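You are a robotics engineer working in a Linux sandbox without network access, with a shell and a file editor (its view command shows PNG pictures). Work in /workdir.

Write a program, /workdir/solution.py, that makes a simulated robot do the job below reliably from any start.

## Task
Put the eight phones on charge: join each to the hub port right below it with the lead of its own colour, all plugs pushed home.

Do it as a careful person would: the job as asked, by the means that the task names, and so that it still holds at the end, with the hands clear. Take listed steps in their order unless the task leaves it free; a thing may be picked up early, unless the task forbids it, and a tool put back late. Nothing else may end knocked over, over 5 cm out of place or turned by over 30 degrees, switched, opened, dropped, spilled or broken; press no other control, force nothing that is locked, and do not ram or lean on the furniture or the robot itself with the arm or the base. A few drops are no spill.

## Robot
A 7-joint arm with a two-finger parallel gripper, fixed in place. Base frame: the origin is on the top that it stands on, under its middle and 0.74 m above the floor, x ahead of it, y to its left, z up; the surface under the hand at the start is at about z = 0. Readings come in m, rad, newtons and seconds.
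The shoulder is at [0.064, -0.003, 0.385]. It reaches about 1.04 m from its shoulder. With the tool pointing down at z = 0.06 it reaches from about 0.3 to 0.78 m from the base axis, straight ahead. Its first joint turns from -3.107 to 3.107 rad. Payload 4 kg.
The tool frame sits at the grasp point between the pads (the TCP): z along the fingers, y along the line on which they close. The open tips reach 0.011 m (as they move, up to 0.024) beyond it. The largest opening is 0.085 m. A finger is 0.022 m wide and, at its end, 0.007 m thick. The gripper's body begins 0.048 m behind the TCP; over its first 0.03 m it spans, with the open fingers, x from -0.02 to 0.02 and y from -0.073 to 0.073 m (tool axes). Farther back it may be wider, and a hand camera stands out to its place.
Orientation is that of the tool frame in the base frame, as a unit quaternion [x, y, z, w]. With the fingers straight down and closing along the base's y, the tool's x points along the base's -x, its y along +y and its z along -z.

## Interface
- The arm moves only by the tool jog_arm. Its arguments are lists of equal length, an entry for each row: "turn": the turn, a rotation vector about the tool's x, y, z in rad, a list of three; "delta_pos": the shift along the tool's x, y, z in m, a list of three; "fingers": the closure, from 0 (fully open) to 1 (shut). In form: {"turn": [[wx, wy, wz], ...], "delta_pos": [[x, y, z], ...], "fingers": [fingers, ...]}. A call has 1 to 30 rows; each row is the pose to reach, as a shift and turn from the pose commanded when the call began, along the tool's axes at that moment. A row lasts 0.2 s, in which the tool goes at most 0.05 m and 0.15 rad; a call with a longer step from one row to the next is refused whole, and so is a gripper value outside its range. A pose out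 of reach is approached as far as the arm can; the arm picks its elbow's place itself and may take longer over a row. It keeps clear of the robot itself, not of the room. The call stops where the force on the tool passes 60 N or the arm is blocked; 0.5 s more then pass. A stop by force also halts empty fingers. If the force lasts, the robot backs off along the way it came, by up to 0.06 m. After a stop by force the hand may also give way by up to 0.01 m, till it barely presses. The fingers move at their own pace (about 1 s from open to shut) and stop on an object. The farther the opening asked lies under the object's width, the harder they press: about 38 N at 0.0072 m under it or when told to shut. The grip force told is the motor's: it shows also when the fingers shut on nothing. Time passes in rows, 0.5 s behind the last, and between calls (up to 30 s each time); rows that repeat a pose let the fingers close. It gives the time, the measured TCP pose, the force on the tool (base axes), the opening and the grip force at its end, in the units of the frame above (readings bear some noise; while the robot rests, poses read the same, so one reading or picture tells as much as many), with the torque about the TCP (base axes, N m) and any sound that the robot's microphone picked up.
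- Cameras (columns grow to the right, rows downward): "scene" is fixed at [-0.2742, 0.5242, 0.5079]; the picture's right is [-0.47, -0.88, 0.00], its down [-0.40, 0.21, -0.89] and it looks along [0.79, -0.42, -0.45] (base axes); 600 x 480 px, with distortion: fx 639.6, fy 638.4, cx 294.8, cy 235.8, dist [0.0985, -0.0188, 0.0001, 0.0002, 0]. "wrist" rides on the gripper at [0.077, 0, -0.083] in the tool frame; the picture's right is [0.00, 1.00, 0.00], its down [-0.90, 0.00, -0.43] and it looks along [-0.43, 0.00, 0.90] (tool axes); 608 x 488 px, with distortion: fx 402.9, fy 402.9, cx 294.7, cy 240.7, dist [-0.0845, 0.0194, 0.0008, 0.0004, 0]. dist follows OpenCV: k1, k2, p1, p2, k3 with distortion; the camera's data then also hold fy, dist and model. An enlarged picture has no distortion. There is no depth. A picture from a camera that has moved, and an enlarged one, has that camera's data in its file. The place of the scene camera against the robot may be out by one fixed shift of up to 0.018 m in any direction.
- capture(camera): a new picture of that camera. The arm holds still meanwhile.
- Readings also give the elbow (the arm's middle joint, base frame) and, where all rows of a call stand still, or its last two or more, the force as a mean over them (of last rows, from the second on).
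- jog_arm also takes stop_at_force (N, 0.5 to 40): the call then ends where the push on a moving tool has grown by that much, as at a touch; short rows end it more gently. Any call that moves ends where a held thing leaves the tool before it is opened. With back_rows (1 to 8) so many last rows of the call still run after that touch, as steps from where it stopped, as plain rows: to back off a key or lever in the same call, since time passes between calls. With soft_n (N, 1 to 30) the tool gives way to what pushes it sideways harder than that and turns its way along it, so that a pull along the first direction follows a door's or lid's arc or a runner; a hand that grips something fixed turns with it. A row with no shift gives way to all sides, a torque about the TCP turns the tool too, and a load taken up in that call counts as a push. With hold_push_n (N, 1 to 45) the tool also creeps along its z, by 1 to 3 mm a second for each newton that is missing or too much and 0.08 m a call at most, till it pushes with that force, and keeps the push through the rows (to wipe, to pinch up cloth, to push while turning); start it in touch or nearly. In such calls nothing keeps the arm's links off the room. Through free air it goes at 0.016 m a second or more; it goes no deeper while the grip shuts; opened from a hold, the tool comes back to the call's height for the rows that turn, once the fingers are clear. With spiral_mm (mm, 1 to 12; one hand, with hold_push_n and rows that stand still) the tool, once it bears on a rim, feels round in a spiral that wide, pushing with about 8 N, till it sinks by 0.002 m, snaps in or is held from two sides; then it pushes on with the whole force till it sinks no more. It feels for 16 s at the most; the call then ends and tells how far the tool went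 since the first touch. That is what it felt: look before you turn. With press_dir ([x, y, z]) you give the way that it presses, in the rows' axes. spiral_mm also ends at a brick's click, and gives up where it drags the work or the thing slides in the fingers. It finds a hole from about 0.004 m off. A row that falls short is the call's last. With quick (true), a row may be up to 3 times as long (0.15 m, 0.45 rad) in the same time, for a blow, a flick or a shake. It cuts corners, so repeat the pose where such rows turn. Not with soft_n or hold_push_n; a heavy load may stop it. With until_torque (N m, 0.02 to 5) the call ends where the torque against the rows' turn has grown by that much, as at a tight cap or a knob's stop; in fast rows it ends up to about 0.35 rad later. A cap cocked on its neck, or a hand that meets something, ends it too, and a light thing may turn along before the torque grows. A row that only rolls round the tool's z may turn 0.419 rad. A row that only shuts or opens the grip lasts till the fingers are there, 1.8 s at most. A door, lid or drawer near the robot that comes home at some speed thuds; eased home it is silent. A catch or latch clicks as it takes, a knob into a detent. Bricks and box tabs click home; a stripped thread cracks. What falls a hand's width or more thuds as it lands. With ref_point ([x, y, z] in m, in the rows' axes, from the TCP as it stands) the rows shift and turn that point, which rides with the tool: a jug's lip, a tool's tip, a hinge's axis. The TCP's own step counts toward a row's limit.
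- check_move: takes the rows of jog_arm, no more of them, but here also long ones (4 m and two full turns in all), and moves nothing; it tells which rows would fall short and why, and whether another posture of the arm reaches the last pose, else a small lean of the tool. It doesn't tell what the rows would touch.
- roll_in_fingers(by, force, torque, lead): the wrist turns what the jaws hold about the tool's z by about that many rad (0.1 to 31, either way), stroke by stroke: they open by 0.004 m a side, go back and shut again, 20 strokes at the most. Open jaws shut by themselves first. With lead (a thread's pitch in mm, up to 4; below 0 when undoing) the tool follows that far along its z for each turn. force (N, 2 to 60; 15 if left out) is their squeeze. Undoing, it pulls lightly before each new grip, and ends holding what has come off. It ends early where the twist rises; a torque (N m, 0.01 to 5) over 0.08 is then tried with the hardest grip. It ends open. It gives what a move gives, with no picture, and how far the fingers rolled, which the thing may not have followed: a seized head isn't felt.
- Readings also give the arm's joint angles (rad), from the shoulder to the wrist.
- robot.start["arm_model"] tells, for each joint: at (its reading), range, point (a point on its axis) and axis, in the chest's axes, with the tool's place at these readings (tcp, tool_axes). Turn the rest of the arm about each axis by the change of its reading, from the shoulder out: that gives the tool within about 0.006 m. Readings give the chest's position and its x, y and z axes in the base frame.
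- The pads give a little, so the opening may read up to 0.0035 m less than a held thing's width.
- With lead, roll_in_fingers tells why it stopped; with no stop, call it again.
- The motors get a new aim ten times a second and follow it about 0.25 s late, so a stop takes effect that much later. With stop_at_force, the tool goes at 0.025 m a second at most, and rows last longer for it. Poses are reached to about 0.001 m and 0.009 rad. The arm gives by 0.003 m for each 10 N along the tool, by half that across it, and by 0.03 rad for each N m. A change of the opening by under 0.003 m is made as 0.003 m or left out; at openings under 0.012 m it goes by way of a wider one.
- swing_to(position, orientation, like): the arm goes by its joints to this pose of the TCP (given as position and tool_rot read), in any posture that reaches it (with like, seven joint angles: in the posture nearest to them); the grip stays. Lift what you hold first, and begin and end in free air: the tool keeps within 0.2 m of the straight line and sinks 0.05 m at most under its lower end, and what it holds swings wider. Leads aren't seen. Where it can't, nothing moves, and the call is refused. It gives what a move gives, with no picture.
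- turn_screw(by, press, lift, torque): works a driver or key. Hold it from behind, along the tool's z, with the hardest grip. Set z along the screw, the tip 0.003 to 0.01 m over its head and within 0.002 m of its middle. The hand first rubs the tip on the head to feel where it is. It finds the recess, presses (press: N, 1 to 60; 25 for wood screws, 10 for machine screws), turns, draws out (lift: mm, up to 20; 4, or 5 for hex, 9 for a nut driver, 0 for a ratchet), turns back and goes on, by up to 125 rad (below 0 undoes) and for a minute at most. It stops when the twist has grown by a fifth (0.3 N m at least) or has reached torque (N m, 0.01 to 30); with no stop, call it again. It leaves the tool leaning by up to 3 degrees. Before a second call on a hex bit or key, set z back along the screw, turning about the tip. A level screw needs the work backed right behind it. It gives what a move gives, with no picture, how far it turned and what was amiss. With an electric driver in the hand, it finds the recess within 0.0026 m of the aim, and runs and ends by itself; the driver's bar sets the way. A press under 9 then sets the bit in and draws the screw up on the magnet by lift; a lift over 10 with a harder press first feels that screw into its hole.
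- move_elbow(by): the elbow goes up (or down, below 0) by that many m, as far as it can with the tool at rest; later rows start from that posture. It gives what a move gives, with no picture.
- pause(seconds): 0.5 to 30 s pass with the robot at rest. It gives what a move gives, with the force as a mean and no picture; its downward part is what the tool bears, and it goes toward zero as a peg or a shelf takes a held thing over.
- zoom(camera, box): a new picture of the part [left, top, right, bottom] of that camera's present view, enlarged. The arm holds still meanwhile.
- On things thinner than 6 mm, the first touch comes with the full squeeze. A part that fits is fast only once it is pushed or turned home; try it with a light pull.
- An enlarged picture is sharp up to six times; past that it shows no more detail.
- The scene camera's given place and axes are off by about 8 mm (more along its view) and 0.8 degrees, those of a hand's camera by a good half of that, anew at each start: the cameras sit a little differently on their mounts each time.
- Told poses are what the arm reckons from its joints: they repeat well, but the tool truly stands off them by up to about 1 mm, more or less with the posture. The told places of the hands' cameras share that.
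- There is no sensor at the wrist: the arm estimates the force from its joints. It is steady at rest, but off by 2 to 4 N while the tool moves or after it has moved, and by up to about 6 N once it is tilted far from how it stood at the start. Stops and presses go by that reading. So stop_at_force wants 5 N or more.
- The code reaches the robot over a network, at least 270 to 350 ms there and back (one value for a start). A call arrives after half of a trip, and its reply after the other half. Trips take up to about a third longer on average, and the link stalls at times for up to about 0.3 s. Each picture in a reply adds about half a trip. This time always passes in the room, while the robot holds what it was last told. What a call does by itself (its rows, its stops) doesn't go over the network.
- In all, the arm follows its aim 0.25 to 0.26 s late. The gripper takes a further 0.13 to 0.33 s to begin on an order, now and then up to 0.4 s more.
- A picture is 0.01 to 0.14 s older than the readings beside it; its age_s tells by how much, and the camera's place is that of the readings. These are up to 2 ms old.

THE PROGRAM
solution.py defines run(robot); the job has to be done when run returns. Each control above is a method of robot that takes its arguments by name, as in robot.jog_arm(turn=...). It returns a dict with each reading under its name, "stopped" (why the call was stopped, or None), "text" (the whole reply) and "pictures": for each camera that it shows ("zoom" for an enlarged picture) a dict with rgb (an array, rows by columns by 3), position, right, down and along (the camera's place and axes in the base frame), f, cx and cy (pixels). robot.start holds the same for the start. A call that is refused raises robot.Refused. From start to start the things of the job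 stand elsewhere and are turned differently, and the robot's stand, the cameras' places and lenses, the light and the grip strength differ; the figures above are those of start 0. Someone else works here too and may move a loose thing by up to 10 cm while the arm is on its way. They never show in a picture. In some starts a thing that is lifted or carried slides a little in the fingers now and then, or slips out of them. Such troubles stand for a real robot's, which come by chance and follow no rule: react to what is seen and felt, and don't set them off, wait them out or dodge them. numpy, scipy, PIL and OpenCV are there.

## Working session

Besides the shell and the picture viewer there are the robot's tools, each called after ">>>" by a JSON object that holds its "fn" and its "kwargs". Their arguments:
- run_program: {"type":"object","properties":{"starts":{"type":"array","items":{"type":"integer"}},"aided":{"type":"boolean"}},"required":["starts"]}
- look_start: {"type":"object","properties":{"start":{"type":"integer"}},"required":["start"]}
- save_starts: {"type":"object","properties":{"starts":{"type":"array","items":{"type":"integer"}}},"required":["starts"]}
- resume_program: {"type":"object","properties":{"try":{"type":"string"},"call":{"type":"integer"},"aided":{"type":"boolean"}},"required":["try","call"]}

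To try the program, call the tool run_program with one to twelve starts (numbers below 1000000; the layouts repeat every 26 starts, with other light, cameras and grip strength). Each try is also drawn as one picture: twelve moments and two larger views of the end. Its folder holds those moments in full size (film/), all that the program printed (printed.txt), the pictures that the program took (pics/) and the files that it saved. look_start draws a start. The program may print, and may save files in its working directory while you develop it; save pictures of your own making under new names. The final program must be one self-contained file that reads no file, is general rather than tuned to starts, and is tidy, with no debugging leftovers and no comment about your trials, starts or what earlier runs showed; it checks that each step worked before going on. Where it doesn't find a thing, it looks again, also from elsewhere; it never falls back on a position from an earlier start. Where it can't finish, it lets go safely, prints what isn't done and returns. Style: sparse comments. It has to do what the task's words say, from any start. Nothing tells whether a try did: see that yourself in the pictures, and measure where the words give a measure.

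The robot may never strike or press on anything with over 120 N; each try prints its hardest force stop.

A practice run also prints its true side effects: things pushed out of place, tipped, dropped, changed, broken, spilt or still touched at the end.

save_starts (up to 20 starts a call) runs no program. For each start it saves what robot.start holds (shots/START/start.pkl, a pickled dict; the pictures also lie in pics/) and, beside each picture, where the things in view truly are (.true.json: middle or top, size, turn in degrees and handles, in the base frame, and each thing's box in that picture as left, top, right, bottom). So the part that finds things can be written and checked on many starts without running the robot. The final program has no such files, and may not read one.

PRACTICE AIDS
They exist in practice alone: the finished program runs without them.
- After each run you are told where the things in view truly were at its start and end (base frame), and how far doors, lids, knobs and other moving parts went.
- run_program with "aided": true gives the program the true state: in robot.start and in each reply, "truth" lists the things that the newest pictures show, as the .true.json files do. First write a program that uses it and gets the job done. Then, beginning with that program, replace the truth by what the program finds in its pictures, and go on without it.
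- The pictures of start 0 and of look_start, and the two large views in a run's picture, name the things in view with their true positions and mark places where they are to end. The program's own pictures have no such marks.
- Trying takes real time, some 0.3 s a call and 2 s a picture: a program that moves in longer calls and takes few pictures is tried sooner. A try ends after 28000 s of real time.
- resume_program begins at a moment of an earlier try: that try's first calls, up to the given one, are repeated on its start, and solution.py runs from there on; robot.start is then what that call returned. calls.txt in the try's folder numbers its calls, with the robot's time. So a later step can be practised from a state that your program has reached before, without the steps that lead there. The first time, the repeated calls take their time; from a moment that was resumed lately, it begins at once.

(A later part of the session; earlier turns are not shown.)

View /workdir/v/m.jpg

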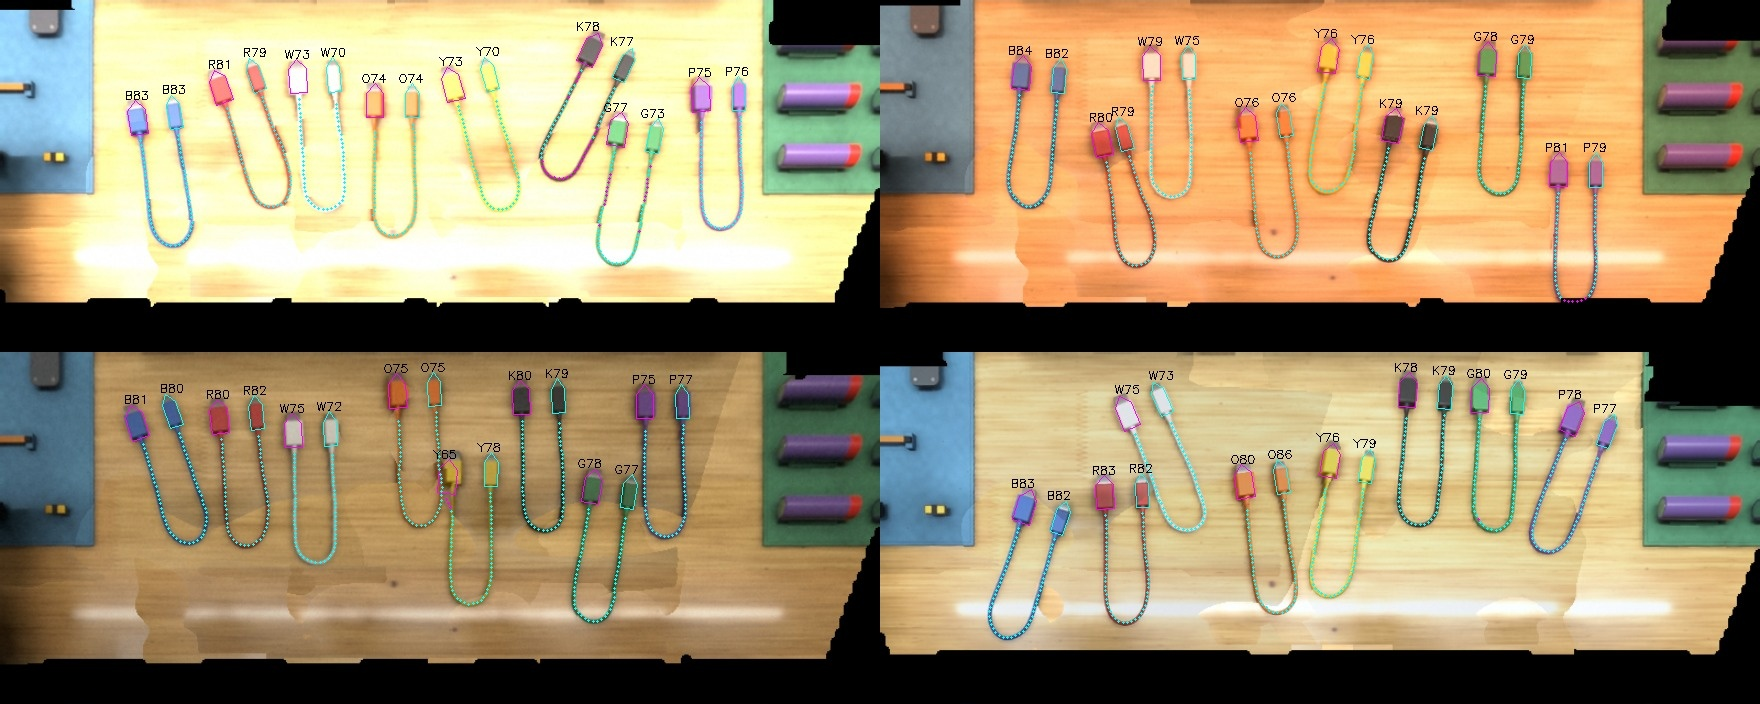

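```bash
cd /workdir; ls; ls src; cat src/a_base.py; cat src/dev.py; cat build.py
```

```text
build.py
cal0.pkl
cal0.py
cols.pkl
dv.py
e1.py
ed.py
geo.py
m1.py
m2.py
mont.py
pics
runs
sh.py
shots
show.py
solution.py
src
start0
t1.py
t2.py
t3.py
t4.py
t5.py
t6.py
t7.py
t8.py
v
x0.py
xlib.py
a_base.py
b_bench.py
c_leads.py
dev.py
"""Join eight phones to the hub ports below them, each with the lead of its colour.

The bench frame has its origin on the table under the first hub port: x runs along the
hub, y into the ports, z up. The hand works with its camera behind the plug.
"""
from collections import namedtuple

import cv2
import numpy as np
from scipy import ndimage
from scipy.optimize import least_squares, linear_sum_assignment
from scipy.spatial.transform import Rotation

X, Y, Z = np.eye(3)

PORTS = 8
PITCH = 0.066
HUB_PORT = np.array([0.0, 0.0, 0.032])
PHONE_PORT = np.array([0.0, 0.054, 0.0788])
HUB_OPENING = (0.0133, 0.0057)
PHONE_OPENING = (0.0096, 0.0037)

OPENING = 0.0853
TIP_SHUT = 0.0238
TIP_OPEN = 0.011
FINGER_HALF = 0.011
FINGER_THICK = 0.0073
SHOULDER = np.array([0.06, 0.0, 0.385])
WRIST_TO_TCP = 0.3095
WRIST_REACH = (0.265, 0.726)


class Trouble(Exception):
    pass


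def turn_z(angle):
    return Rotation.from_rotvec(angle * Z).as_matrix()


def wrap(angle):
    return (angle + np.pi) % (2 * np.pi) - np.pi


def tool_axes(yaw=0.0, tilt=0.0):
    """The tool behind a plug that points along y turned by yaw, leaning back by tilt."""
    z = np.array([0.0, np.sin(tilt), -np.cos(tilt)])
    x = np.array([0.0, -np.cos(tilt), -np.sin(tilt)])
    return turn_z(yaw) @ np.column_stack([x, np.cross(z, x), z])


class Frame:
    def __init__(self, origin=(0.0, 0.0, 0.0), yaw=0.0):
        self.origin, self.yaw = np.array(origin, float), float(yaw)
        self.axes = turn_z(yaw)

    def out(self, points):
        return np.asarray(points) @ self.axes.T + self.origin

    def into(self, points):
        return (np.asarray(points) - self.origin) @ self.axes


class View:
    """A wrist picture, with its camera placed in a given frame and its mount corrected."""

    def __init__(self, picture, frame, mount_error):
        self.picture = picture
        self.rgb = picture['rgb']
        told = np.column_stack([picture[k] for k in ('right', 'down', 'along')])
        self.origin = frame.into(picture['position'] + told @ mount_error[:3])
        self.axes = frame.axes.T @ told @ Rotation.from_rotvec(mount_error[3:]).as_matrix()
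        self.focal = np.array([picture['f'], picture.get('fy', picture['f'])])
        self.centre = np.array([picture['cx'], picture['cy']])
        self.dist = np.array(picture.get('dist', np.zeros(5)), float)

    def project(self, points):
        p = (np.asarray(points) - self.origin) @ self.axes
        depth = np.maximum(p[..., 2], 1e-3)
        x, y = np.clip(p[..., 0] / depth, -1.3, 1.3), np.clip(p[..., 1] / depth, -1.3, 1.3)
        k1, k2, p1, p2, k3 = self.dist
        r = x * x + y * y
        gain = 1 + r * (k1 + r * (k2 + r * k3))
        xy = np.stack([x * gain + 2 * p1 * x * y + p2 * (r + 2 * x * x),
                       y * gain + p1 * (r + 2 * y * y) + 2 * p2 * x * y], -1)
        return xy * self.focal + self.centre

    def sample(self, points, image=None):
        return read(self.rgb if image is None else image, self.project(points))

    def clear(self, points):
        """Which points fall in the picture and clear of the open fingers."""
        at = self.project(points)
        height, width = self.rgb.shape[:2]
        inside = (at > 3).all(-1) & (at[..., 0] < width - 4) & (at[..., 1] < height - 4)
        across, down = np.moveaxis((at - self.centre) / self.focal, -1, 0)
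        tip_row, left, right = self.picture['fingers']
        return inside & ((down < tip_row) | ((across > left) & (across < right)))


def grid(origin, along_columns, along_rows, columns, rows):
    return (np.asarray(origin) + np.arange(columns)[None, :, None] * along_columns
            + np.arange(rows)[:, None, None] * along_rows)


class Arm:
    """Moves in the working frame, and keeps track of the commanded pose."""

    def __init__(self, robot):
        self.robot = robot
        self.reading = robot.start
        self.frame = Frame()
        self.mount_error = np.zeros(6)
        self.calibrated = False
        self.closure = 0.0
        self.resync()

    @property
    def position(self):
        return self.frame.into(self.reading['position'])

    @property
    def axes(self):
        return self.frame.axes.T @ Rotation.from_quat(self.reading['tool_rot']).as_matrix()

    @property
    def force(self):
        return np.array(self.reading['force']) @ self.frame.axes

    @property
    def width(self):
        return self.reading['gripper_width']

    def use_frame(self, frame):
        self.frame = frame
        self.resync()

    def resync(self):
        self.aim, self.aim_axes, self.doubt = self.position, self.axes, 1.0

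    def stretch(self, position, axes):
        """How far the wrist would be outside its range of reach; at most 0 within it."""
        wrist = self.frame.out(np.asarray(position) - axes[:, 2] * WRIST_TO_TCP)
        distance = np.linalg.norm(wrist - SHOULDER)
        return max(WRIST_REACH[0] - distance, distance - WRIST_REACH[1])

    def follow(self, poses, step=0.04, turn_step=0.12, hold=0, **options):
        """Go through (position, axes) poses along straight lines; False if it was stopped."""
        rows = []
        position, axes = self.aim, self.aim_axes
        for goal, goal_axes in poses:
            shift = np.asarray(goal, float) - position
            turn = Rotation.from_matrix(goal_axes @ axes.T).as_rotvec()
            count = int(max(1, np.ceil(np.linalg.norm(shift) / step),
                            np.ceil(np.linalg.norm(turn) / turn_step)))
            rows += [(position + shift * t, Rotation.from_rotvec(turn * t).as_matrix() @ axes)
                     for t in np.arange(1, count + 1) / count]
            position, axes = rows[-1]
        rows += rows[-1:] * hold
        while rows:
            count = 1
            while count < min(len(rows), 30) and np.trace(rows[count][1] @ self.aim_axes.T) > -0.5:
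                count += 1
            if not self.jog(rows[:count], **options):
                return False
            rows = rows[count:]
        return True

    def jog(self, rows, loaded=False, **options):
        start, start_axes = self.aim, self.aim_axes
        self.reading = self.robot.jog_arm(
            turn=[Rotation.from_matrix(start_axes.T @ axes).as_rotvec().tolist() for _, axes in rows],
            delta_pos=[((position - start) @ start_axes).tolist() for position, _ in rows],
            fingers=[self.closure] * len(rows), **options)
        self.aim, self.aim_axes = rows[-1]
        if self.reading['stopped']:
            self.resync()
            return False
        if not loaded:
            self.doubt += 0.02 + (np.linalg.norm(self.aim - start) / 0.15) ** 2
            error = self.position - self.aim
            gain = 1.0 if np.linalg.norm(error) > 0.003 else self.doubt / (self.doubt + 1)
            self.doubt = max(self.doubt * (1 - gain), 0.1)
            self.aim = self.aim + gain * error
            lean = Rotation.from_matrix(self.axes @ self.aim_axes.T).as_rotvec()
            gain = 1.0 if np.linalg.norm(lean) > 0.03 else 0.3
            self.aim_axes = Rotation.from_rotvec(gain * lean).as_matrix() @ self.aim_axes
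        return True

    def move(self, position, axes=None, **options):
        return self.follow([(position, self.aim_axes if axes is None else axes)], **options)

    def set_opening(self, width):
        self.closure = float(np.clip(1 - width / OPENING, 0, 1))

    def swing(self, position, axes):
        """Take up the posture with the elbow high and the last joint wound to the working side."""
        goal = self.frame.out(position)
        goal_axes = self.frame.axes @ axes
        bearing = np.arctan2(goal[1], goal[0] - SHOULDER[0])
        yaw = np.arctan2(goal_axes[0, 0], -goal_axes[1, 0])
        self.reading = self.robot.swing_to(
            position=goal.tolist(), orientation=Rotation.from_matrix(goal_axes).as_quat().tolist(),
            like=[bearing, 0.5, 0.0, 1.5, 0.0, 1.1, float(max(yaw - bearing - np.pi / 2, -2.9))])
        self.resync()

    def view(self, picture):
        return View(picture, self.frame, self.mount_error)

    def look(self):
        picture = dict(self.robot.capture(camera='wrist')['pictures']['wrist'])
        picture['tool'] = (self.frame.out(self.position), self.frame.axes @ self.axes)
        view = self.view(picture)
        tip = TIP_OPEN + (TIP_SHUT - TIP_OPEN) * np.sqrt(max(1 - self.width / OPENING, 0))
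        margin = 0.002 if self.calibrated else 0.012
        corners = np.array([[FINGER_HALF, 0, tip + margin],
                            [-FINGER_HALF, margin - self.width / 2, tip],
                            [-FINGER_HALF, self.width / 2 - margin, tip]])
        at = (view.project(self.position + corners @ self.axes.T) - view.centre) / view.focal
        picture['fingers'] = (at[0, 1], at[1, 0], at[2, 0])
        return view


import pickle, time, traceback
np.set_printoptions(precision=4, suppress=True, linewidth=200)
_LOG = []
def note(*a):
    if not _LOG: _LOG.append(open('log.txt', 'w'))
    print('[%d|%d]' % (Spy.calls, Spy.pics), *[('%.4f' % x if isinstance(x, (float, np.floating)) else x) for x in a], file=_LOG[0], flush=True)
class Spy:
    calls = 0; pics = 0; truth = None
    def __init__(s, robot): s._r = robot; s.start = robot.start; s.Refused = robot.Refused
    def __getattr__(s, name):
        def call(**kw):
            o = getattr(s._r, name)(**kw); Spy.calls += 1
            if o.get('truth'): Spy.truth = o['truth']
            if o.get('stopped') or 'heard' in o['text']: note('  !', name, o.get('stopped'), [l for l in o['text'].split('\n') if 'heard' in l])
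            return o
        return call
def keep(arm, view, tag=''):
    Spy.pics += 1
    p = dict(view.picture); p['png'] = cv2.imencode('.jpg', p.pop('rgb')[:, :, ::-1], [cv2.IMWRITE_JPEG_QUALITY, 97, cv2.IMWRITE_JPEG_SAMPLING_FACTOR, cv2.IMWRITE_JPEG_SAMPLING_FACTOR_444])[1]
    p.update(frame=(arm.frame.origin, arm.frame.yaw), mount=arm.mount_error, truth=Spy.truth, width=arm.width)
    pickle.dump(p, open('p%03d.pkl' % Spy.pics, 'wb')); return view
_look = Arm.look
Arm.look = lambda s: keep(s, _look(s))
import sys,glob,re,ast
# usage: build.py dev [mainfile] | final
parts=sorted(glob.glob('src/[a-z]_*.py'))
if sys.argv[1]=='dev':
    s=''.join(open(f).read() for f in parts)+open('src/dev.py').read()
    if len(sys.argv)>2: s+='\n\n'+open(sys.argv[2]).read()
    s+='''

_run = run
def run(robot):
    try: _run(Spy(robot))
    except BaseException as e:
        note(traceback.format_exc()); print('CRASH', repr(e)[:200])
'''
else:
    s=''.join(open(f).read() for f in parts)
    lines=s.split('\n'); drop=set()
    for n in ast.walk(ast.parse(s)):
        if isinstance(n,ast.Expr) and isinstance(n.value,ast.Call) and getattr(n.value.func,'id','')=='note':
            drop|=set(range(n.lineno-1,n.end_lineno))
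    s='\n'.join(l for i,l in enumerate(lines) if i not in drop)
    assert 'note(' not in s
compile(s,'solution.py','exec')
open('solution.py','w').write(s); print(len(s.split('\n')),'lines')
```

```bash
cd /workdir; cat src/b_bench.py
```

```text
# Finding the rack, and calibrating the camera on its ports and on the fingers

def rack_pattern(points):
    """Brightness of the rack and hub from above (1 or -1; 0 where it is not known)."""
    x, y = points[..., 0], points[..., 1]
    along = np.abs(x - PITCH * (PORTS - 1) / 2) - PITCH * PORTS / 2
    off_phone = np.abs((x + PITCH / 2) % PITCH - PITCH / 2)
    pattern = np.where((along < 0.025) & (y > -0.035) & (y < 0.21), 1.0, 0.0)
    pattern[(along < 0.004) & (y > -0.022) & (y < 0.19)] = 0
    pattern[(along < 0) & (y > -0.004) & (y < 0.04)] = -1
    pattern[(along < 0) & (y > 0.068) & (y < 0.186)] = 1
    pattern[(along < 0) & (y > 0.081) & (y < 0.175) & (off_phone < 0.025)] = -1
    return pattern


def find_rack(view):
    """Match the rack's pattern in a picture from above. Returns a score and a frame."""
    res, half = 0.005, 64
    ahead = view.axes[:, 2] * (view.origin[2] - 0.085) / -view.axes[2, 2]
    corner = np.append((view.origin + ahead)[:2] - 130 * res, 0.085)
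    points = grid(corner, res * X, res * Y, 260, 260)
    value = cv2.GaussianBlur(view.rgb, (0, 0), 1.2).max(2)
    seen = view.clear(points).astype(np.float32)
    image = np.sqrt(view.sample(points, value)) * seen
    middle = np.array([PITCH * (PORTS - 1) / 2, 0.09, 0.0])
    offsets = grid([-half * res, -half * res, 0], res * X, res * Y, 2 * half + 1, 2 * half + 1)

    def total(a, b):
        return cv2.filter2D(a, -1, b, borderType=cv2.BORDER_CONSTANT)

    def match(yaw):
        pattern = rack_pattern(offsets @ turn_z(yaw) + middle).astype(np.float32)
        known = np.abs(pattern)
        count = total(seen, known) + 1
        mean_image, mean_pattern = total(image, known) / count, total(seen, pattern) / count
        spread = (total(image ** 2, known) / count - mean_image ** 2) * (1 - mean_pattern ** 2)
        score = (total(image, pattern) / count - mean_image * mean_pattern)
        score = score / np.sqrt(np.maximum(spread, 0.5)) * np.minimum(count / known.sum() / 0.8, 1)
        row, column = np.unravel_index(score.argmax(), score.shape)
        return float(score.max()), yaw, points[row, column] * [1, 1, 0]

    best = max((match(yaw) for yaw in np.radians(np.arange(-180, 180, 4))), key=lambda m: m[0])
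    score, yaw, centre = max((match(best[1] + d) for d in np.radians(np.arange(-3, 4))),
                             key=lambda m: m[0])
    return score, Frame(centre - turn_z(yaw) @ middle, yaw)


def find_port(view, centre, opening, radius):
    """The dark opening of a port near its expected centre: (pixel, score), or None."""
    res = 0.00025
    half = np.round(np.array(opening) / 2 / res).astype(int)
    rim = (6, 4) if opening == HUB_OPENING else (3, 3)
    template = np.ones(2 * (half + rim)[::-1] + 1, np.float32)
    template[rim[1]:-rim[1], rim[0]:-rim[0]] = 0
    reach = half + rim + int(radius / res)
    points = grid(centre - res * (reach[0] * X + reach[1] * Z), res * X, res * Z, *(2 * reach + 1))
    sight = centre - view.origin
    if sight[1] < 0.35 * np.linalg.norm(sight) or not view.clear(points[::reach[1], ::reach[0]]).all():
        return None
    patch = view.sample(points).mean(2)
    score = cv2.matchTemplate(patch, cv2.GaussianBlur(template, (0, 0), 1.5), cv2.TM_CCOEFF_NORMED)
    row, column = np.unravel_index(score.argmax(), score.shape)
    if not (0 < row < score.shape[0] - 1 and 0 < column < score.shape[1] - 1):
        return None
    shift = [peak(score[row], column), peak(score[:, column], row)] - (np.array(score.shape) - 1) / 2
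    return view.project(centre + res * (shift[0] * X + shift[1] * Z)), float(score.max())


def peak(values, index):
    before, at, after = values[index - 1:index + 2]
    return index + np.clip(0.5 * (before - after) / min(before - 2 * at + after, -1e-9), -0.5, 0.5)


def finger_edges():
    """Points on the open fingers' outline in the tool frame, with edge and outward directions."""
    inner, outer, side, tip = 0.0419, 0.05, 0.0096, 0.0096
    edges = (([side, inner + 0.002, tip], Y, 0.004, Z),
             ([side, outer, tip - 0.008], Z, 0.006, Y),
             ([0.007 - side, inner, tip], X, 0.011, -Y),
             ([-side, inner, tip - 0.028], Z, 0.022, -Y))
    return np.array([np.array([start + t * along, along, outward]) * [1, mirror, 1]
                     for mirror in (-1, 1) for start, along, length, outward in edges
                     for t in np.linspace(0, length, 6)]).transpose(1, 0, 2)


def outline(view, points, along, outward):
    """Where points on edges fall in the picture, and the edges' outward unit normals there."""
    at, on, out = (view.project(points + 1e-4 * d) for d in (0, along, outward))
    normal = (on - at) @ np.array([[0.0, 1.0], [-1.0, 0.0]])
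    normal *= np.sign(((out - at) * normal).sum(1))[:, None] / np.linalg.norm(normal, axis=1)[:, None]
    return at, normal


def read(image, pixels):
    flat = pixels.reshape(-1, pixels.shape[-2], 2).astype(np.float32)
    values = cv2.remap(image, flat, None, cv2.INTER_LINEAR, borderMode=cv2.BORDER_REPLICATE)
    return values.reshape(pixels.shape[:-1] + image.shape[2:]).astype(np.float32)


def find_fingers(pictures):
    """Pixels and normals of the fingers' outline, from pictures with various backgrounds."""
    image = np.max([p['rgb'].max(2) for p in pictures], 0).astype(np.float32)
    level = np.log(cv2.GaussianBlur(image, (0, 0), 1.5) + 20)
    slopes = np.pad(np.gradient(level)[::-1], ((0, 0), (120, 120), (120, 120)))
    origin, axes = pictures[0]['tool']
    points, along, outward = finger_edges() @ axes.T

    def match(ahead):
        view = View(pictures[0], Frame(), np.array([0, 0, ahead, 0, 0, 0]))
        at, normal = outline(view, origin + points, along, outward)
        score = sum(np.clip(np.tensordot(n, slopes[:, v:v + 161, u:u + 161], 1), -0.1, 0.1)
                    for (u, v), n in zip(np.round(at).astype(int) + 40, normal))
        row, column = np.unravel_index(score.argmax(), score.shape)
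        return score.max(), at + [column - 80, row - 80], normal

    _, at, normal = max(map(match, np.arange(-0.018, 0.0181, 0.001)), key=lambda m: m[0])
    steps = np.arange(-5, 5.1, 0.25)
    profile = read(image, at[:, None] + steps[:, None] * normal[:, None])
    slope = ndimage.gaussian_filter1d(profile, 3, order=1, mode='nearest')
    offset = [steps[0] + 0.25 * peak(s, 1 + s[1:-1].argmax()) for s in slope]
    return at + np.array(offset)[:, None] * normal, normal


def port_places(frame_shift):
    row = np.arange(PORTS)[:, None] * PITCH * X
    return np.vstack([HUB_PORT + row, PHONE_PORT + row + frame_shift])


def calibrate(pictures, frame):
    """Fit the camera's mount and the bench frame. Returns both, and the phones' ports."""
    points = finger_edges()[0]
    fingers, normal = find_fingers(pictures)

    def finger_misfit(state):
        misfit = []
        for picture in pictures:
            origin, axes = picture['tool']
            at = View(picture, Frame(), state[:6]).project(origin + points @ axes.T)
            misfit.append(((at - fingers) * normal).sum(1))
        return np.mean(misfit, 0)

    def misfit(state, sightings):
        bench = Frame(state[6:9], state[9])
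        places = port_places(state[10:13])
        ports = [(View(pictures[i], bench, state[:6]).project(places[list(seen)])
                  - np.array(list(seen.values()))).ravel() for i, seen in sightings.items()]
        return np.concatenate(ports + [finger_misfit(state), (state - prior) / spread])

    prior = np.r_[np.zeros(6), frame.origin, frame.yaw, np.zeros(3)]
    spread = np.array([0.02] * 3 + [0.02] * 3 + [0.05, 0.05, 0.001, 0.2] + [0.003] * 3)
    shift = least_squares(lambda s: finger_misfit(np.r_[s, 0, 0, 0]), np.zeros(3), x_scale=0.01).x
    state = np.r_[shift, prior[3:]]
    for radius, count in ((0.014, PORTS), (0.004, 2 * PORTS), (0.002, 2 * PORTS)):
        places = port_places(state[10:13])
        sightings = {}
        for i, picture in enumerate(pictures):
            view = View(picture, Frame(state[6:9], state[9]), state[:6])
            for k in range(count):
                port = find_port(view, places[k], HUB_OPENING if k < PORTS else PHONE_OPENING, radius)
                if port and port[1] > 0.65:
                    sightings.setdefault(i, {})[k] = port[0]
        if not sightings:
            return None
        state = least_squares(misfit, state, args=(sightings,), loss='cauchy', f_scale=0.7,
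                              x_scale=spread).x
    bench = Frame(state[6:9], state[9])
    places = port_places(state[10:13])
    sideways = [[] for _ in places]
    for i, seen in sightings.items():
        view = View(pictures[i], bench, state[:6])
        for k, pixel in seen.items():
            at = view.project(places[k])
            if np.linalg.norm(pixel - at) < (1.5 if k < PORTS else 4):
                step = view.project(places[k] + 0.001 * X) - at
                sideways[k].append(0.001 * (pixel - at) @ step / (step @ step))
    note('calib', state, [len(s) for s in sideways], np.array([np.median(s or [0]) for s in sideways]) * 1000, np.abs(finger_misfit(state)).mean(), np.median(np.abs(misfit(state, sightings))))
    if not all(sideways[:PORTS]):
        return None
    places[PORTS:, 0] += [np.median(s) if len(s) > 1 else 0.0 for s in sideways[PORTS:]]
    return state[:6], bench, places[PORTS:]


def phone_colours(views, ports):
    """The colour of each phone's case beside its port."""
    colours = []
    for port in ports:
        points = port + np.outer([-20, -16, -12, -9, 9, 12, 16, 20], 0.001 * X)
        near = sorted(views, key=lambda view: np.linalg.norm(view.origin - port))
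        colours.append(np.median([view.sample(points) for view in near if view.clear(points).all()][:3], (0, 1)))
    return colours


def viewing_pose(arm, position, yaw, tilt):
    """The nearest pose within reach, found by drawing the wrist toward or from the shoulder."""
    position, axes = np.array(position, float), tool_axes(yaw, tilt)
    for _ in range(40):
        if arm.stretch(position, axes) < -0.005:
            break
        away = (position - axes[:, 2] * WRIST_TO_TCP - arm.frame.into(SHOULDER)) * [1, 1, 0]
        distance = np.linalg.norm(away)
        position += away / distance * (0.008 if distance < 0.4 else -0.008)
    return position, axes


def survey(arm):
    """Find the bench and calibrate; leaves the arm in the bench frame."""
    for bearing in (0.35, -0.45, 1.0, -1.1, 0.0):
        arm.use_frame(Frame())
        arm.set_opening(OPENING)
        arm.swing(turn_z(bearing) @ [0.48, 0.0, 0.42], tool_axes(bearing - 0.35, 0.0))
        score, frame = find_rack(arm.look())
        note('rack', score, frame.origin, frame.yaw)
        if score < 0.45 or frame.into(SHOULDER)[1] > 0.05:
            continue
        arm.use_frame(frame)
        arm.move(*viewing_pose(arm, [0.23, 0.02, 0.42], 0.0, -0.15))
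        score, better = find_rack(arm.look())
        note('rack', score, better.origin, better.yaw)
        if score < 0.55:
            continue
        arm.use_frame(Frame(frame.out(better.origin), frame.yaw + better.yaw))
        pictures = []
        for x, y, z, yaw, tilt in ((0.04, -0.04, 0.16, 0.0, 0.3), (0.07, 0.02, 0.15, 0.0, 0.35),
                                   (0.18, -0.03, 0.14, 0.45, 0.3), (0.2, 0.02, 0.15, 0.0, 0.4),
                                   (0.3, -0.03, 0.14, -0.45, 0.3), (0.33, 0.02, 0.15, 0.0, 0.45),
                                   (0.44, 0.01, 0.15, 0.0, 0.5), (0.42, -0.07, 0.12, 0.0, 0.45),
                                   (0.25, -0.2, 0.22, 0.0, 0.1), (0.15, -0.25, 0.25, 0.0, -0.1)):
            arm.move(*viewing_pose(arm, [x, y, z], yaw, tilt))
            pictures.append(arm.look().picture)
        result = calibrate(pictures, arm.frame)
        if result:
            arm.mount_error, bench, phone_ports = result
            arm.calibrated = True
            arm.use_frame(bench)
            return phone_ports, phone_colours([arm.view(p) for p in pictures], phone_ports)
        arm.move(arm.aim * [1, 1, 0] + 0.35 * Z)
    raise Trouble('the rack and its hub were not found')
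```

```bash
cd /workdir; cat src/c_leads.py
```

```text
# Finding plugs and cables

Kind = namedtuple('Kind', 'name width height nose nose_width')
WIDE = Kind('wide', 0.016, 0.008, 0.0095, 0.012)
SMALL = Kind('small', 0.012, 0.007, 0.007, 0.0083)
Plug = namedtuple('Plug', 'kind centre yaw colour score')
Lead = namedtuple('Lead', 'plugs cable points radii shown')
BODY = 0.022
CABLE = 0.216
CABLE_STEP = 0.004


def heading(yaw):
    return np.stack([-np.sin(yaw), np.cos(yaw), np.zeros_like(yaw)], -1)


def tail(plug):
    return plug.centre - (BODY / 2 + 0.006) * heading(plug.yaw)


def best_of(plugs):
    return max(plugs.values(), key=lambda plug: plug.score)


def shade_distance(image, colour, darkest, lightest):
    """Distance of each pixel from the colour, seen in any light between two factors."""
    factor = np.clip((image * colour).sum(-1) / ((colour * colour).sum(-1) + 1), darkest, lightest)
    return np.linalg.norm(image - factor[..., None] * colour, axis=-1)


class Palette:
    """The phones' colours, each in every strength of light and sheen."""

    def __init__(self, colours):
        colours = np.array(colours) * [0.96, 1.0, 1.08]
        light = colours[colours.min(1).argmax()]
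        self.table = np.zeros((PORTS, 64, 64, 64), np.float32)
        gain, sheen = np.mgrid[0.8:3.0:150j, 0:1:40j].reshape(2, -1, 1)
        for k, colour in enumerate(colours):
            shades = np.minimum(gain * colour + sheen * np.minimum(0.3 * gain, 0.6) * light, 255)
            shades = shades[shades.min(1) < 256 * (colour.min() / light.min()) ** 0.25]
            elsewhere = np.ones((64, 64, 64), bool)
            elsewhere[tuple((shades // 4).astype(int).T)] = False
            self.table[k] = 4 * ndimage.distance_transform_edt(elsewhere)

    def gap(self, image, k=slice(None)):
        red, green, blue = np.moveaxis(np.asarray(image).astype(int) // 4, -1, 0)
        return self.table[k, red, green, blue]

    def likeness(self, image, k, ground):
        """Near 1 where a pixel has the k-th colour rather than that of the ground."""
        unmixed = np.clip(image + 0.3 * (image - ground), 0, 255)
        gap = np.minimum(self.gap(image, k), self.gap(unmixed, k) + 2) + 4
        contrast = shade_distance(image, ground, 0.55, 1.1)
        return contrast ** 3 / (contrast ** 3 + (1.5 * gap) ** 3 + 20 ** 3) / (1 + (gap / 30) ** 4)


def plug_templates(kind, yaws, lean, offsets):
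    """Weights for the top's own colour and for that colour in shade, at each yaw.

    The offsets lie in the plane of the plug's top; lean is how far its foot appears shifted.
    """
    cos, sin = np.cos(yaws, dtype=np.float32)[:, None], np.sin(yaws, dtype=np.float32)[:, None]
    u, v = (cos * offsets[0] + sin * offsets[1]), (cos * offsets[1] - sin * offsets[0])
    du, dv = (cos * float(lean[0]) + sin * float(lean[1])) / 2, (cos * float(lean[1]) - sin * float(lean[0])) / 2
    half, end = kind.width / 2, BODY / 2
    off_top = np.maximum(np.abs(u) - half, np.abs(v) - end)
    across, along = np.abs(u - du), v - dv
    off_body = np.maximum(across - half - np.abs(du), np.abs(along) - end - np.abs(dv))
    off_nose = np.maximum(across - kind.nose_width / 2, np.abs(along - end - kind.nose / 2) - kind.nose / 2)
    off_tail = np.maximum(across - 0.002, np.abs(along + end + 0.007) - 0.007)

    def within(distance):
        return np.clip(0.5 - distance / 0.001, 0, 1)

    def share(weight):
        return weight / weight.sum(1, keepdims=True)

    nose = within(off_nose + 0.0005) * within(0.0005 - off_top)
    tail = within(off_tail + 0.0005) * within(-off_body)
    around = (within(np.minimum(off_body - 0.003, off_tail - 0.005)) * within(-off_body)
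              * within(0.001 - off_nose) * within(0.0015 - off_tail))
    beyond = within(np.maximum(across - 0.003, np.abs(along - end - kind.nose - 0.003) - 0.002))
    return (0.45 * share(within(off_top)) - 0.2 * share(nose),
            0.35 * share(within(off_body)) + 0.2 * share(tail) - 0.8 * share(around) - 0.1 * share(beyond))


def fit_plugs(view, palette, seed, floor=0.0):
    """The best fit of each kind of plug to the patch of even colour at the seed."""
    res, half, reach = 0.001, 28, 7
    yaws = np.arange(-np.pi, np.pi, np.pi / 24)
    size, top = 2 * (half + reach) + 1, np.array([seed[0], seed[1], floor + 0.0075])
    patch = view.sample(grid(top - (half + reach) * res * (X + Y), res * X, res * Y, size, size))
    core = slice(half + reach - 2, half + reach + 3)
    colour = np.median(patch[core, core], (0, 1))
    ground = np.median(patch[::2, ::2], (0, 1))
    gaps = palette.gap(colour)
    if gaps.min() > 25:
        return {}
    shaded = palette.likeness(patch, gaps.argmin(), ground)
    own = shaded / (1 + (shade_distance(patch, colour, 0.88, 1.12) / (12 + 0.06 * colour.max())) ** 4)
    if shaded[core, core].mean() < 0.35:
        return {}
    windows = [np.lib.stride_tricks.sliding_window_view(layer, (2 * half + 1,) * 2)
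               .reshape((2 * reach + 1) ** 2, -1).astype(np.float32) for layer in (own, shaded)]
    offsets = (np.indices((2 * half + 1,) * 2).reshape(2, -1)[::-1] - half).astype(np.float32) * res
    sight = top - view.origin
    fits = {}
    for kind in (WIDE, SMALL):
        weights = plug_templates(kind, yaws, sight * kind.height / sight[2], offsets)
        score = (windows[0] @ weights[0].T + windows[1] @ weights[1].T) / shaded[core, core].mean()
        place, turn = np.unravel_index(score.argmax(), score.shape)
        shift = (np.array(divmod(place, 2 * reach + 1)) - reach)[::-1] * res
        centre = np.append(top[:2] + shift, floor + kind.height / 2)
        plug = fit_outline(view, Plug(kind, centre, float(yaws[turn]), colour, 0.0))
        note(SC.append((kind.name, float(score.max()), plug.score, plug)))
        fits[kind] = plug._replace(score=(plug.score + float(score.max())) / 2)
    return fits


def plug_edges(kind, eye):
    """Points on a plug's outline as seen from the eye, and their outward directions; plug axes."""
    half, end, top = kind.width / 2 - 0.0003, BODY / 2, kind.height / 2
    nose, tip, thin = kind.nose_width / 2, end + kind.nose, kind.height / 4
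    edges = [([1.5e-3 - half, end, top if eye[1] < end else thin], X, kind.width - 0.003, Y, 6),
             ([1.5e-3 - nose, tip, thin if eye[1] < tip else -thin], X, kind.nose_width - 0.003, Y, 4)]
    for side in (-1, 1):
        level = 1 if side * eye[0] < half else -1
        edges += [([side * half, 0.002 - end, level * top], Y, BODY - 0.004, side * X, 8),
                  ([side * nose, end + 0.003, level * thin], Y, kind.nose - 0.0045, side * X, 3),
                  ([side * 0.0038, 0.0008 - end, top if eye[1] > -end else -top], side * X, half - 0.005, -Y, 2),
                  ([side * 0.002, -end - 0.009, 0], Y, 0.004, side * X, 2)]
    return np.array([[start + t * along, outward] for start, along, length, outward, count in edges
                     for t in np.linspace(0, length, count)]).transpose(1, 0, 2)


def edge_profiles(view, points, outward, steps):
    """How sharply the colour changes along each outward line, against the sharpest change nearby."""
    lines = view.sample(points[:, None] + steps[:, None] * outward[:, None])
    slope = np.linalg.norm(ndimage.gaussian_filter1d(lines, 2, axis=1, order=1, mode='nearest'), axis=2)
    return slope / (ndimage.maximum_filter1d(slope, 17, axis=1) + 1.5)


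def fit_outline(view, plug):
    """Move a plug in its own plane until its outline lies on the picture's edges."""
    steps = np.linspace(-0.006, 0.006, 49)
    for reach, swing in ((0.003, 0.15), (0.001, 0.04)):
        axes = turn_z(plug.yaw)
        points, outward = plug_edges(plug.kind, (view.origin - plug.centre) @ axes)
        profiles = edge_profiles(view, plug.centre + points @ axes.T, outward @ axes.T, steps)
        moves = np.mgrid[-1:1:13j, -1:1:13j, -1:1:11j].reshape(3, -1).T * [reach, reach, swing]
        shifts = moves @ [outward[:, 0], outward[:, 1], np.cross(points, outward)[:, 2]]
        where = np.stack(np.broadcast_arrays((shifts - steps[0]) / 0.00025, np.arange(len(points))), -1)
        score = read(profiles, where).mean(1)
        move = moves[score.argmax()]
        plug = plug._replace(centre=plug.centre + axes[:, :2] @ move[:2], yaw=float(wrap(plug.yaw + move[2])))
    return plug._replace(score=float(score.max()))


class TableMap:
    """The table from above, pieced together from the views with least glare and slant."""

    RES = 0.001

    def __init__(self, views, palette, low=(-0.16, -0.5), high=(0.64, 0.0)):
        self.views, self.palette, self.low = views, palette, np.array(low)
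        self.shape = columns, rows = np.round((np.array(high) - low) / self.RES).astype(int)
        coarse = grid([*(self.low + 1.5 * self.RES), 0.003], 4 * self.RES * X, 4 * self.RES * Y,
                      columns // 4, rows // 4)
        size = (4 * (columns // 4), 4 * (rows // 4))
        self.rgb = np.zeros((size[1], size[0], 3), np.float32)
        self.ground = self.rgb.copy()
        self.source = np.full(size[::-1], -1)
        least = np.full(size[::-1], 50.0)
        for i, view in enumerate(views):
            rgb = read(view.rgb, cv2.resize(view.project(coarse), size))
            small = cv2.resize(rgb, coarse.shape[1::-1], interpolation=cv2.INTER_AREA)
            ground = cv2.medianBlur(small.astype(np.uint8), 15).astype(np.float32)
            clear = view.clear(coarse).astype(np.uint8)
            sight = coarse - view.origin
            slant = np.linalg.norm(sight, axis=-1) ** 2 / view.origin[2]
            glare = np.log(cv2.GaussianBlur(small.min(2), (0, 0), 4, sigmaY=2.5) + 20)
            border = np.maximum(1 - cv2.distanceTransform(clear, cv2.DIST_L2, 3) / 7, 0)
            cost = cv2.resize(np.log(slant) + 3 * glare + 2 * border + 100 * (1.0 - clear), size)
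            better = cost < least
            least[better], self.source[better] = cost[better], i
            self.rgb[better], self.ground[better] = rgb[better], cv2.resize(ground, size)[better]
        self.seen = self.source >= 0

    def pixels(self, points):
        return (np.asarray(points)[..., :2] - self.low) / self.RES

    def candidates(self):
        mean = cv2.blur(self.rgb, (8, 8))
        spread = np.sqrt(np.maximum(cv2.blur(self.rgb ** 2, (8, 8)) - mean ** 2, 0).sum(2))
        contrast = shade_distance(mean, self.ground, 0.7, 1.15)
        strength = cv2.GaussianBlur(contrast / (spread + 6), (0, 0), 1.5) * self.seen
        seeds = np.argwhere((strength == cv2.dilate(strength, np.ones((11, 11)))) & (strength > 0.9)
                            & (contrast > 15))
        fits = [fit_plugs(self.views[self.source[row, column]], self.palette,
                          self.low + self.RES * np.array([column, row]))
                for row, column in sorted(seeds, key=lambda seed: -strength[tuple(seed)])[:120]]
        found = []
        for fit in sorted(filter(None, fits), key=lambda fit: -best_of(fit).score):
            if all(np.linalg.norm(best_of(fit).centre - best_of(other).centre) > 0.011 for other in found):
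                found.append(fit)
        return found

    def leads(self):
        """The plugs and the cable of each phone's colour, as far as they show."""
        fits = self.candidates()
        slots = [(k, kind) for k in range(PORTS) for kind in (WIDE, SMALL)]
        merit = np.zeros((len(slots), len(fits) + len(slots)))
        for j, fit in enumerate(fits):
            gaps = self.palette.gap(fit[WIDE].colour)
            merit[:, j] = [fit[kind].score - 0.52 - 0.005 * gaps[k] - 0.015 * (gaps[k] - gaps.min())
                           for k, kind in slots]
        plugs = {}
        for i, j in zip(*linear_sum_assignment(merit, maximize=True)):
            if merit[i, j] > 0:
                plugs.setdefault(slots[i][0], {})[slots[i][1]] = fits[j][slots[i][1]]
        return {k: self.trace(k, pair) for k, pair in plugs.items()}

    def wood(self):
        colour = np.median(self.ground[::4, ::4][self.seen[::4, ::4]], 0)
        step = np.log(self.ground + 25) - np.log(colour + 25)
        level = step.mean(2)
        return self.seen & (np.linalg.norm(step - level[..., None], axis=2) < 0.2) & (level > -0.7)

    def trace(self, k, plugs):
        """Follow the cable from the better plug; a plug that it does not reach is dropped."""
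        likeness = cv2.GaussianBlur(self.palette.likeness(self.rgb, k, self.ground), (0, 0), 1.0)
        image = cv2.morphologyEx(likeness, cv2.MORPH_TOPHAT, np.ones((9, 9)))
        first, *others = sorted(plugs.values(), key=lambda plug: -plug.score)
        turns = np.linspace(-0.42, 0.42, 13)
        paths = (tail(first) + np.outer(np.linspace(-0.002, 0.002, 5), heading(first.yaw + np.pi / 2)))[:, None]
        yaw, gain = np.full(5, first.yaw + np.pi), np.zeros(5)
        for _ in range(round(CABLE / CABLE_STEP)):
            yaws = yaw[:, None] + turns
            ahead = paths[:, -1:] + CABLE_STEP * heading(yaws)
            gains = (gain[:, None] + read(image, self.pixels(ahead)) - 2.5 * turns ** 2).ravel()
            order = np.argsort(-gains)[:2500]
            cells = np.round(ahead.reshape(-1, 3)[order] / 0.002) @ [1e6, 1e3, 0]
            cells += np.round(yaws.ravel()[order] / 0.2)
            keep = order[np.sort(np.unique(cells, return_index=True)[1])[:500]]
            paths = np.concatenate([paths[keep // len(turns)], ahead.reshape(-1, 1, 3)[keep]], 1)
            yaw, gain = yaws.ravel()[keep], gains[keep]
        for other in others:
            gain = gain - 400 * np.minimum(np.linalg.norm(paths[:, -1] - tail(other), axis=1), 0.03)
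        cable = paths[gain.argmax()]
        plugs = {plug.kind: plug for plug in [first] + others
                 if plug is first or plug.score > 0.66 or np.linalg.norm(cable[-1] - tail(plug)) < 0.02}
        cable = cable if first.kind is WIDE else cable[::-1]
        bodies = [plug.centre + np.outer(np.arange(-3, 5) * 0.004, heading(plug.yaw)) for plug in plugs.values()]
        points = np.vstack([cable] + bodies)
        radii = np.repeat([0.002] + [kind.width / 2 for kind in plugs], [len(cable)] + [8] * len(plugs))
        return Lead(plugs, cable, points[:, :2], radii, read(likeness, self.pixels(points)))
```

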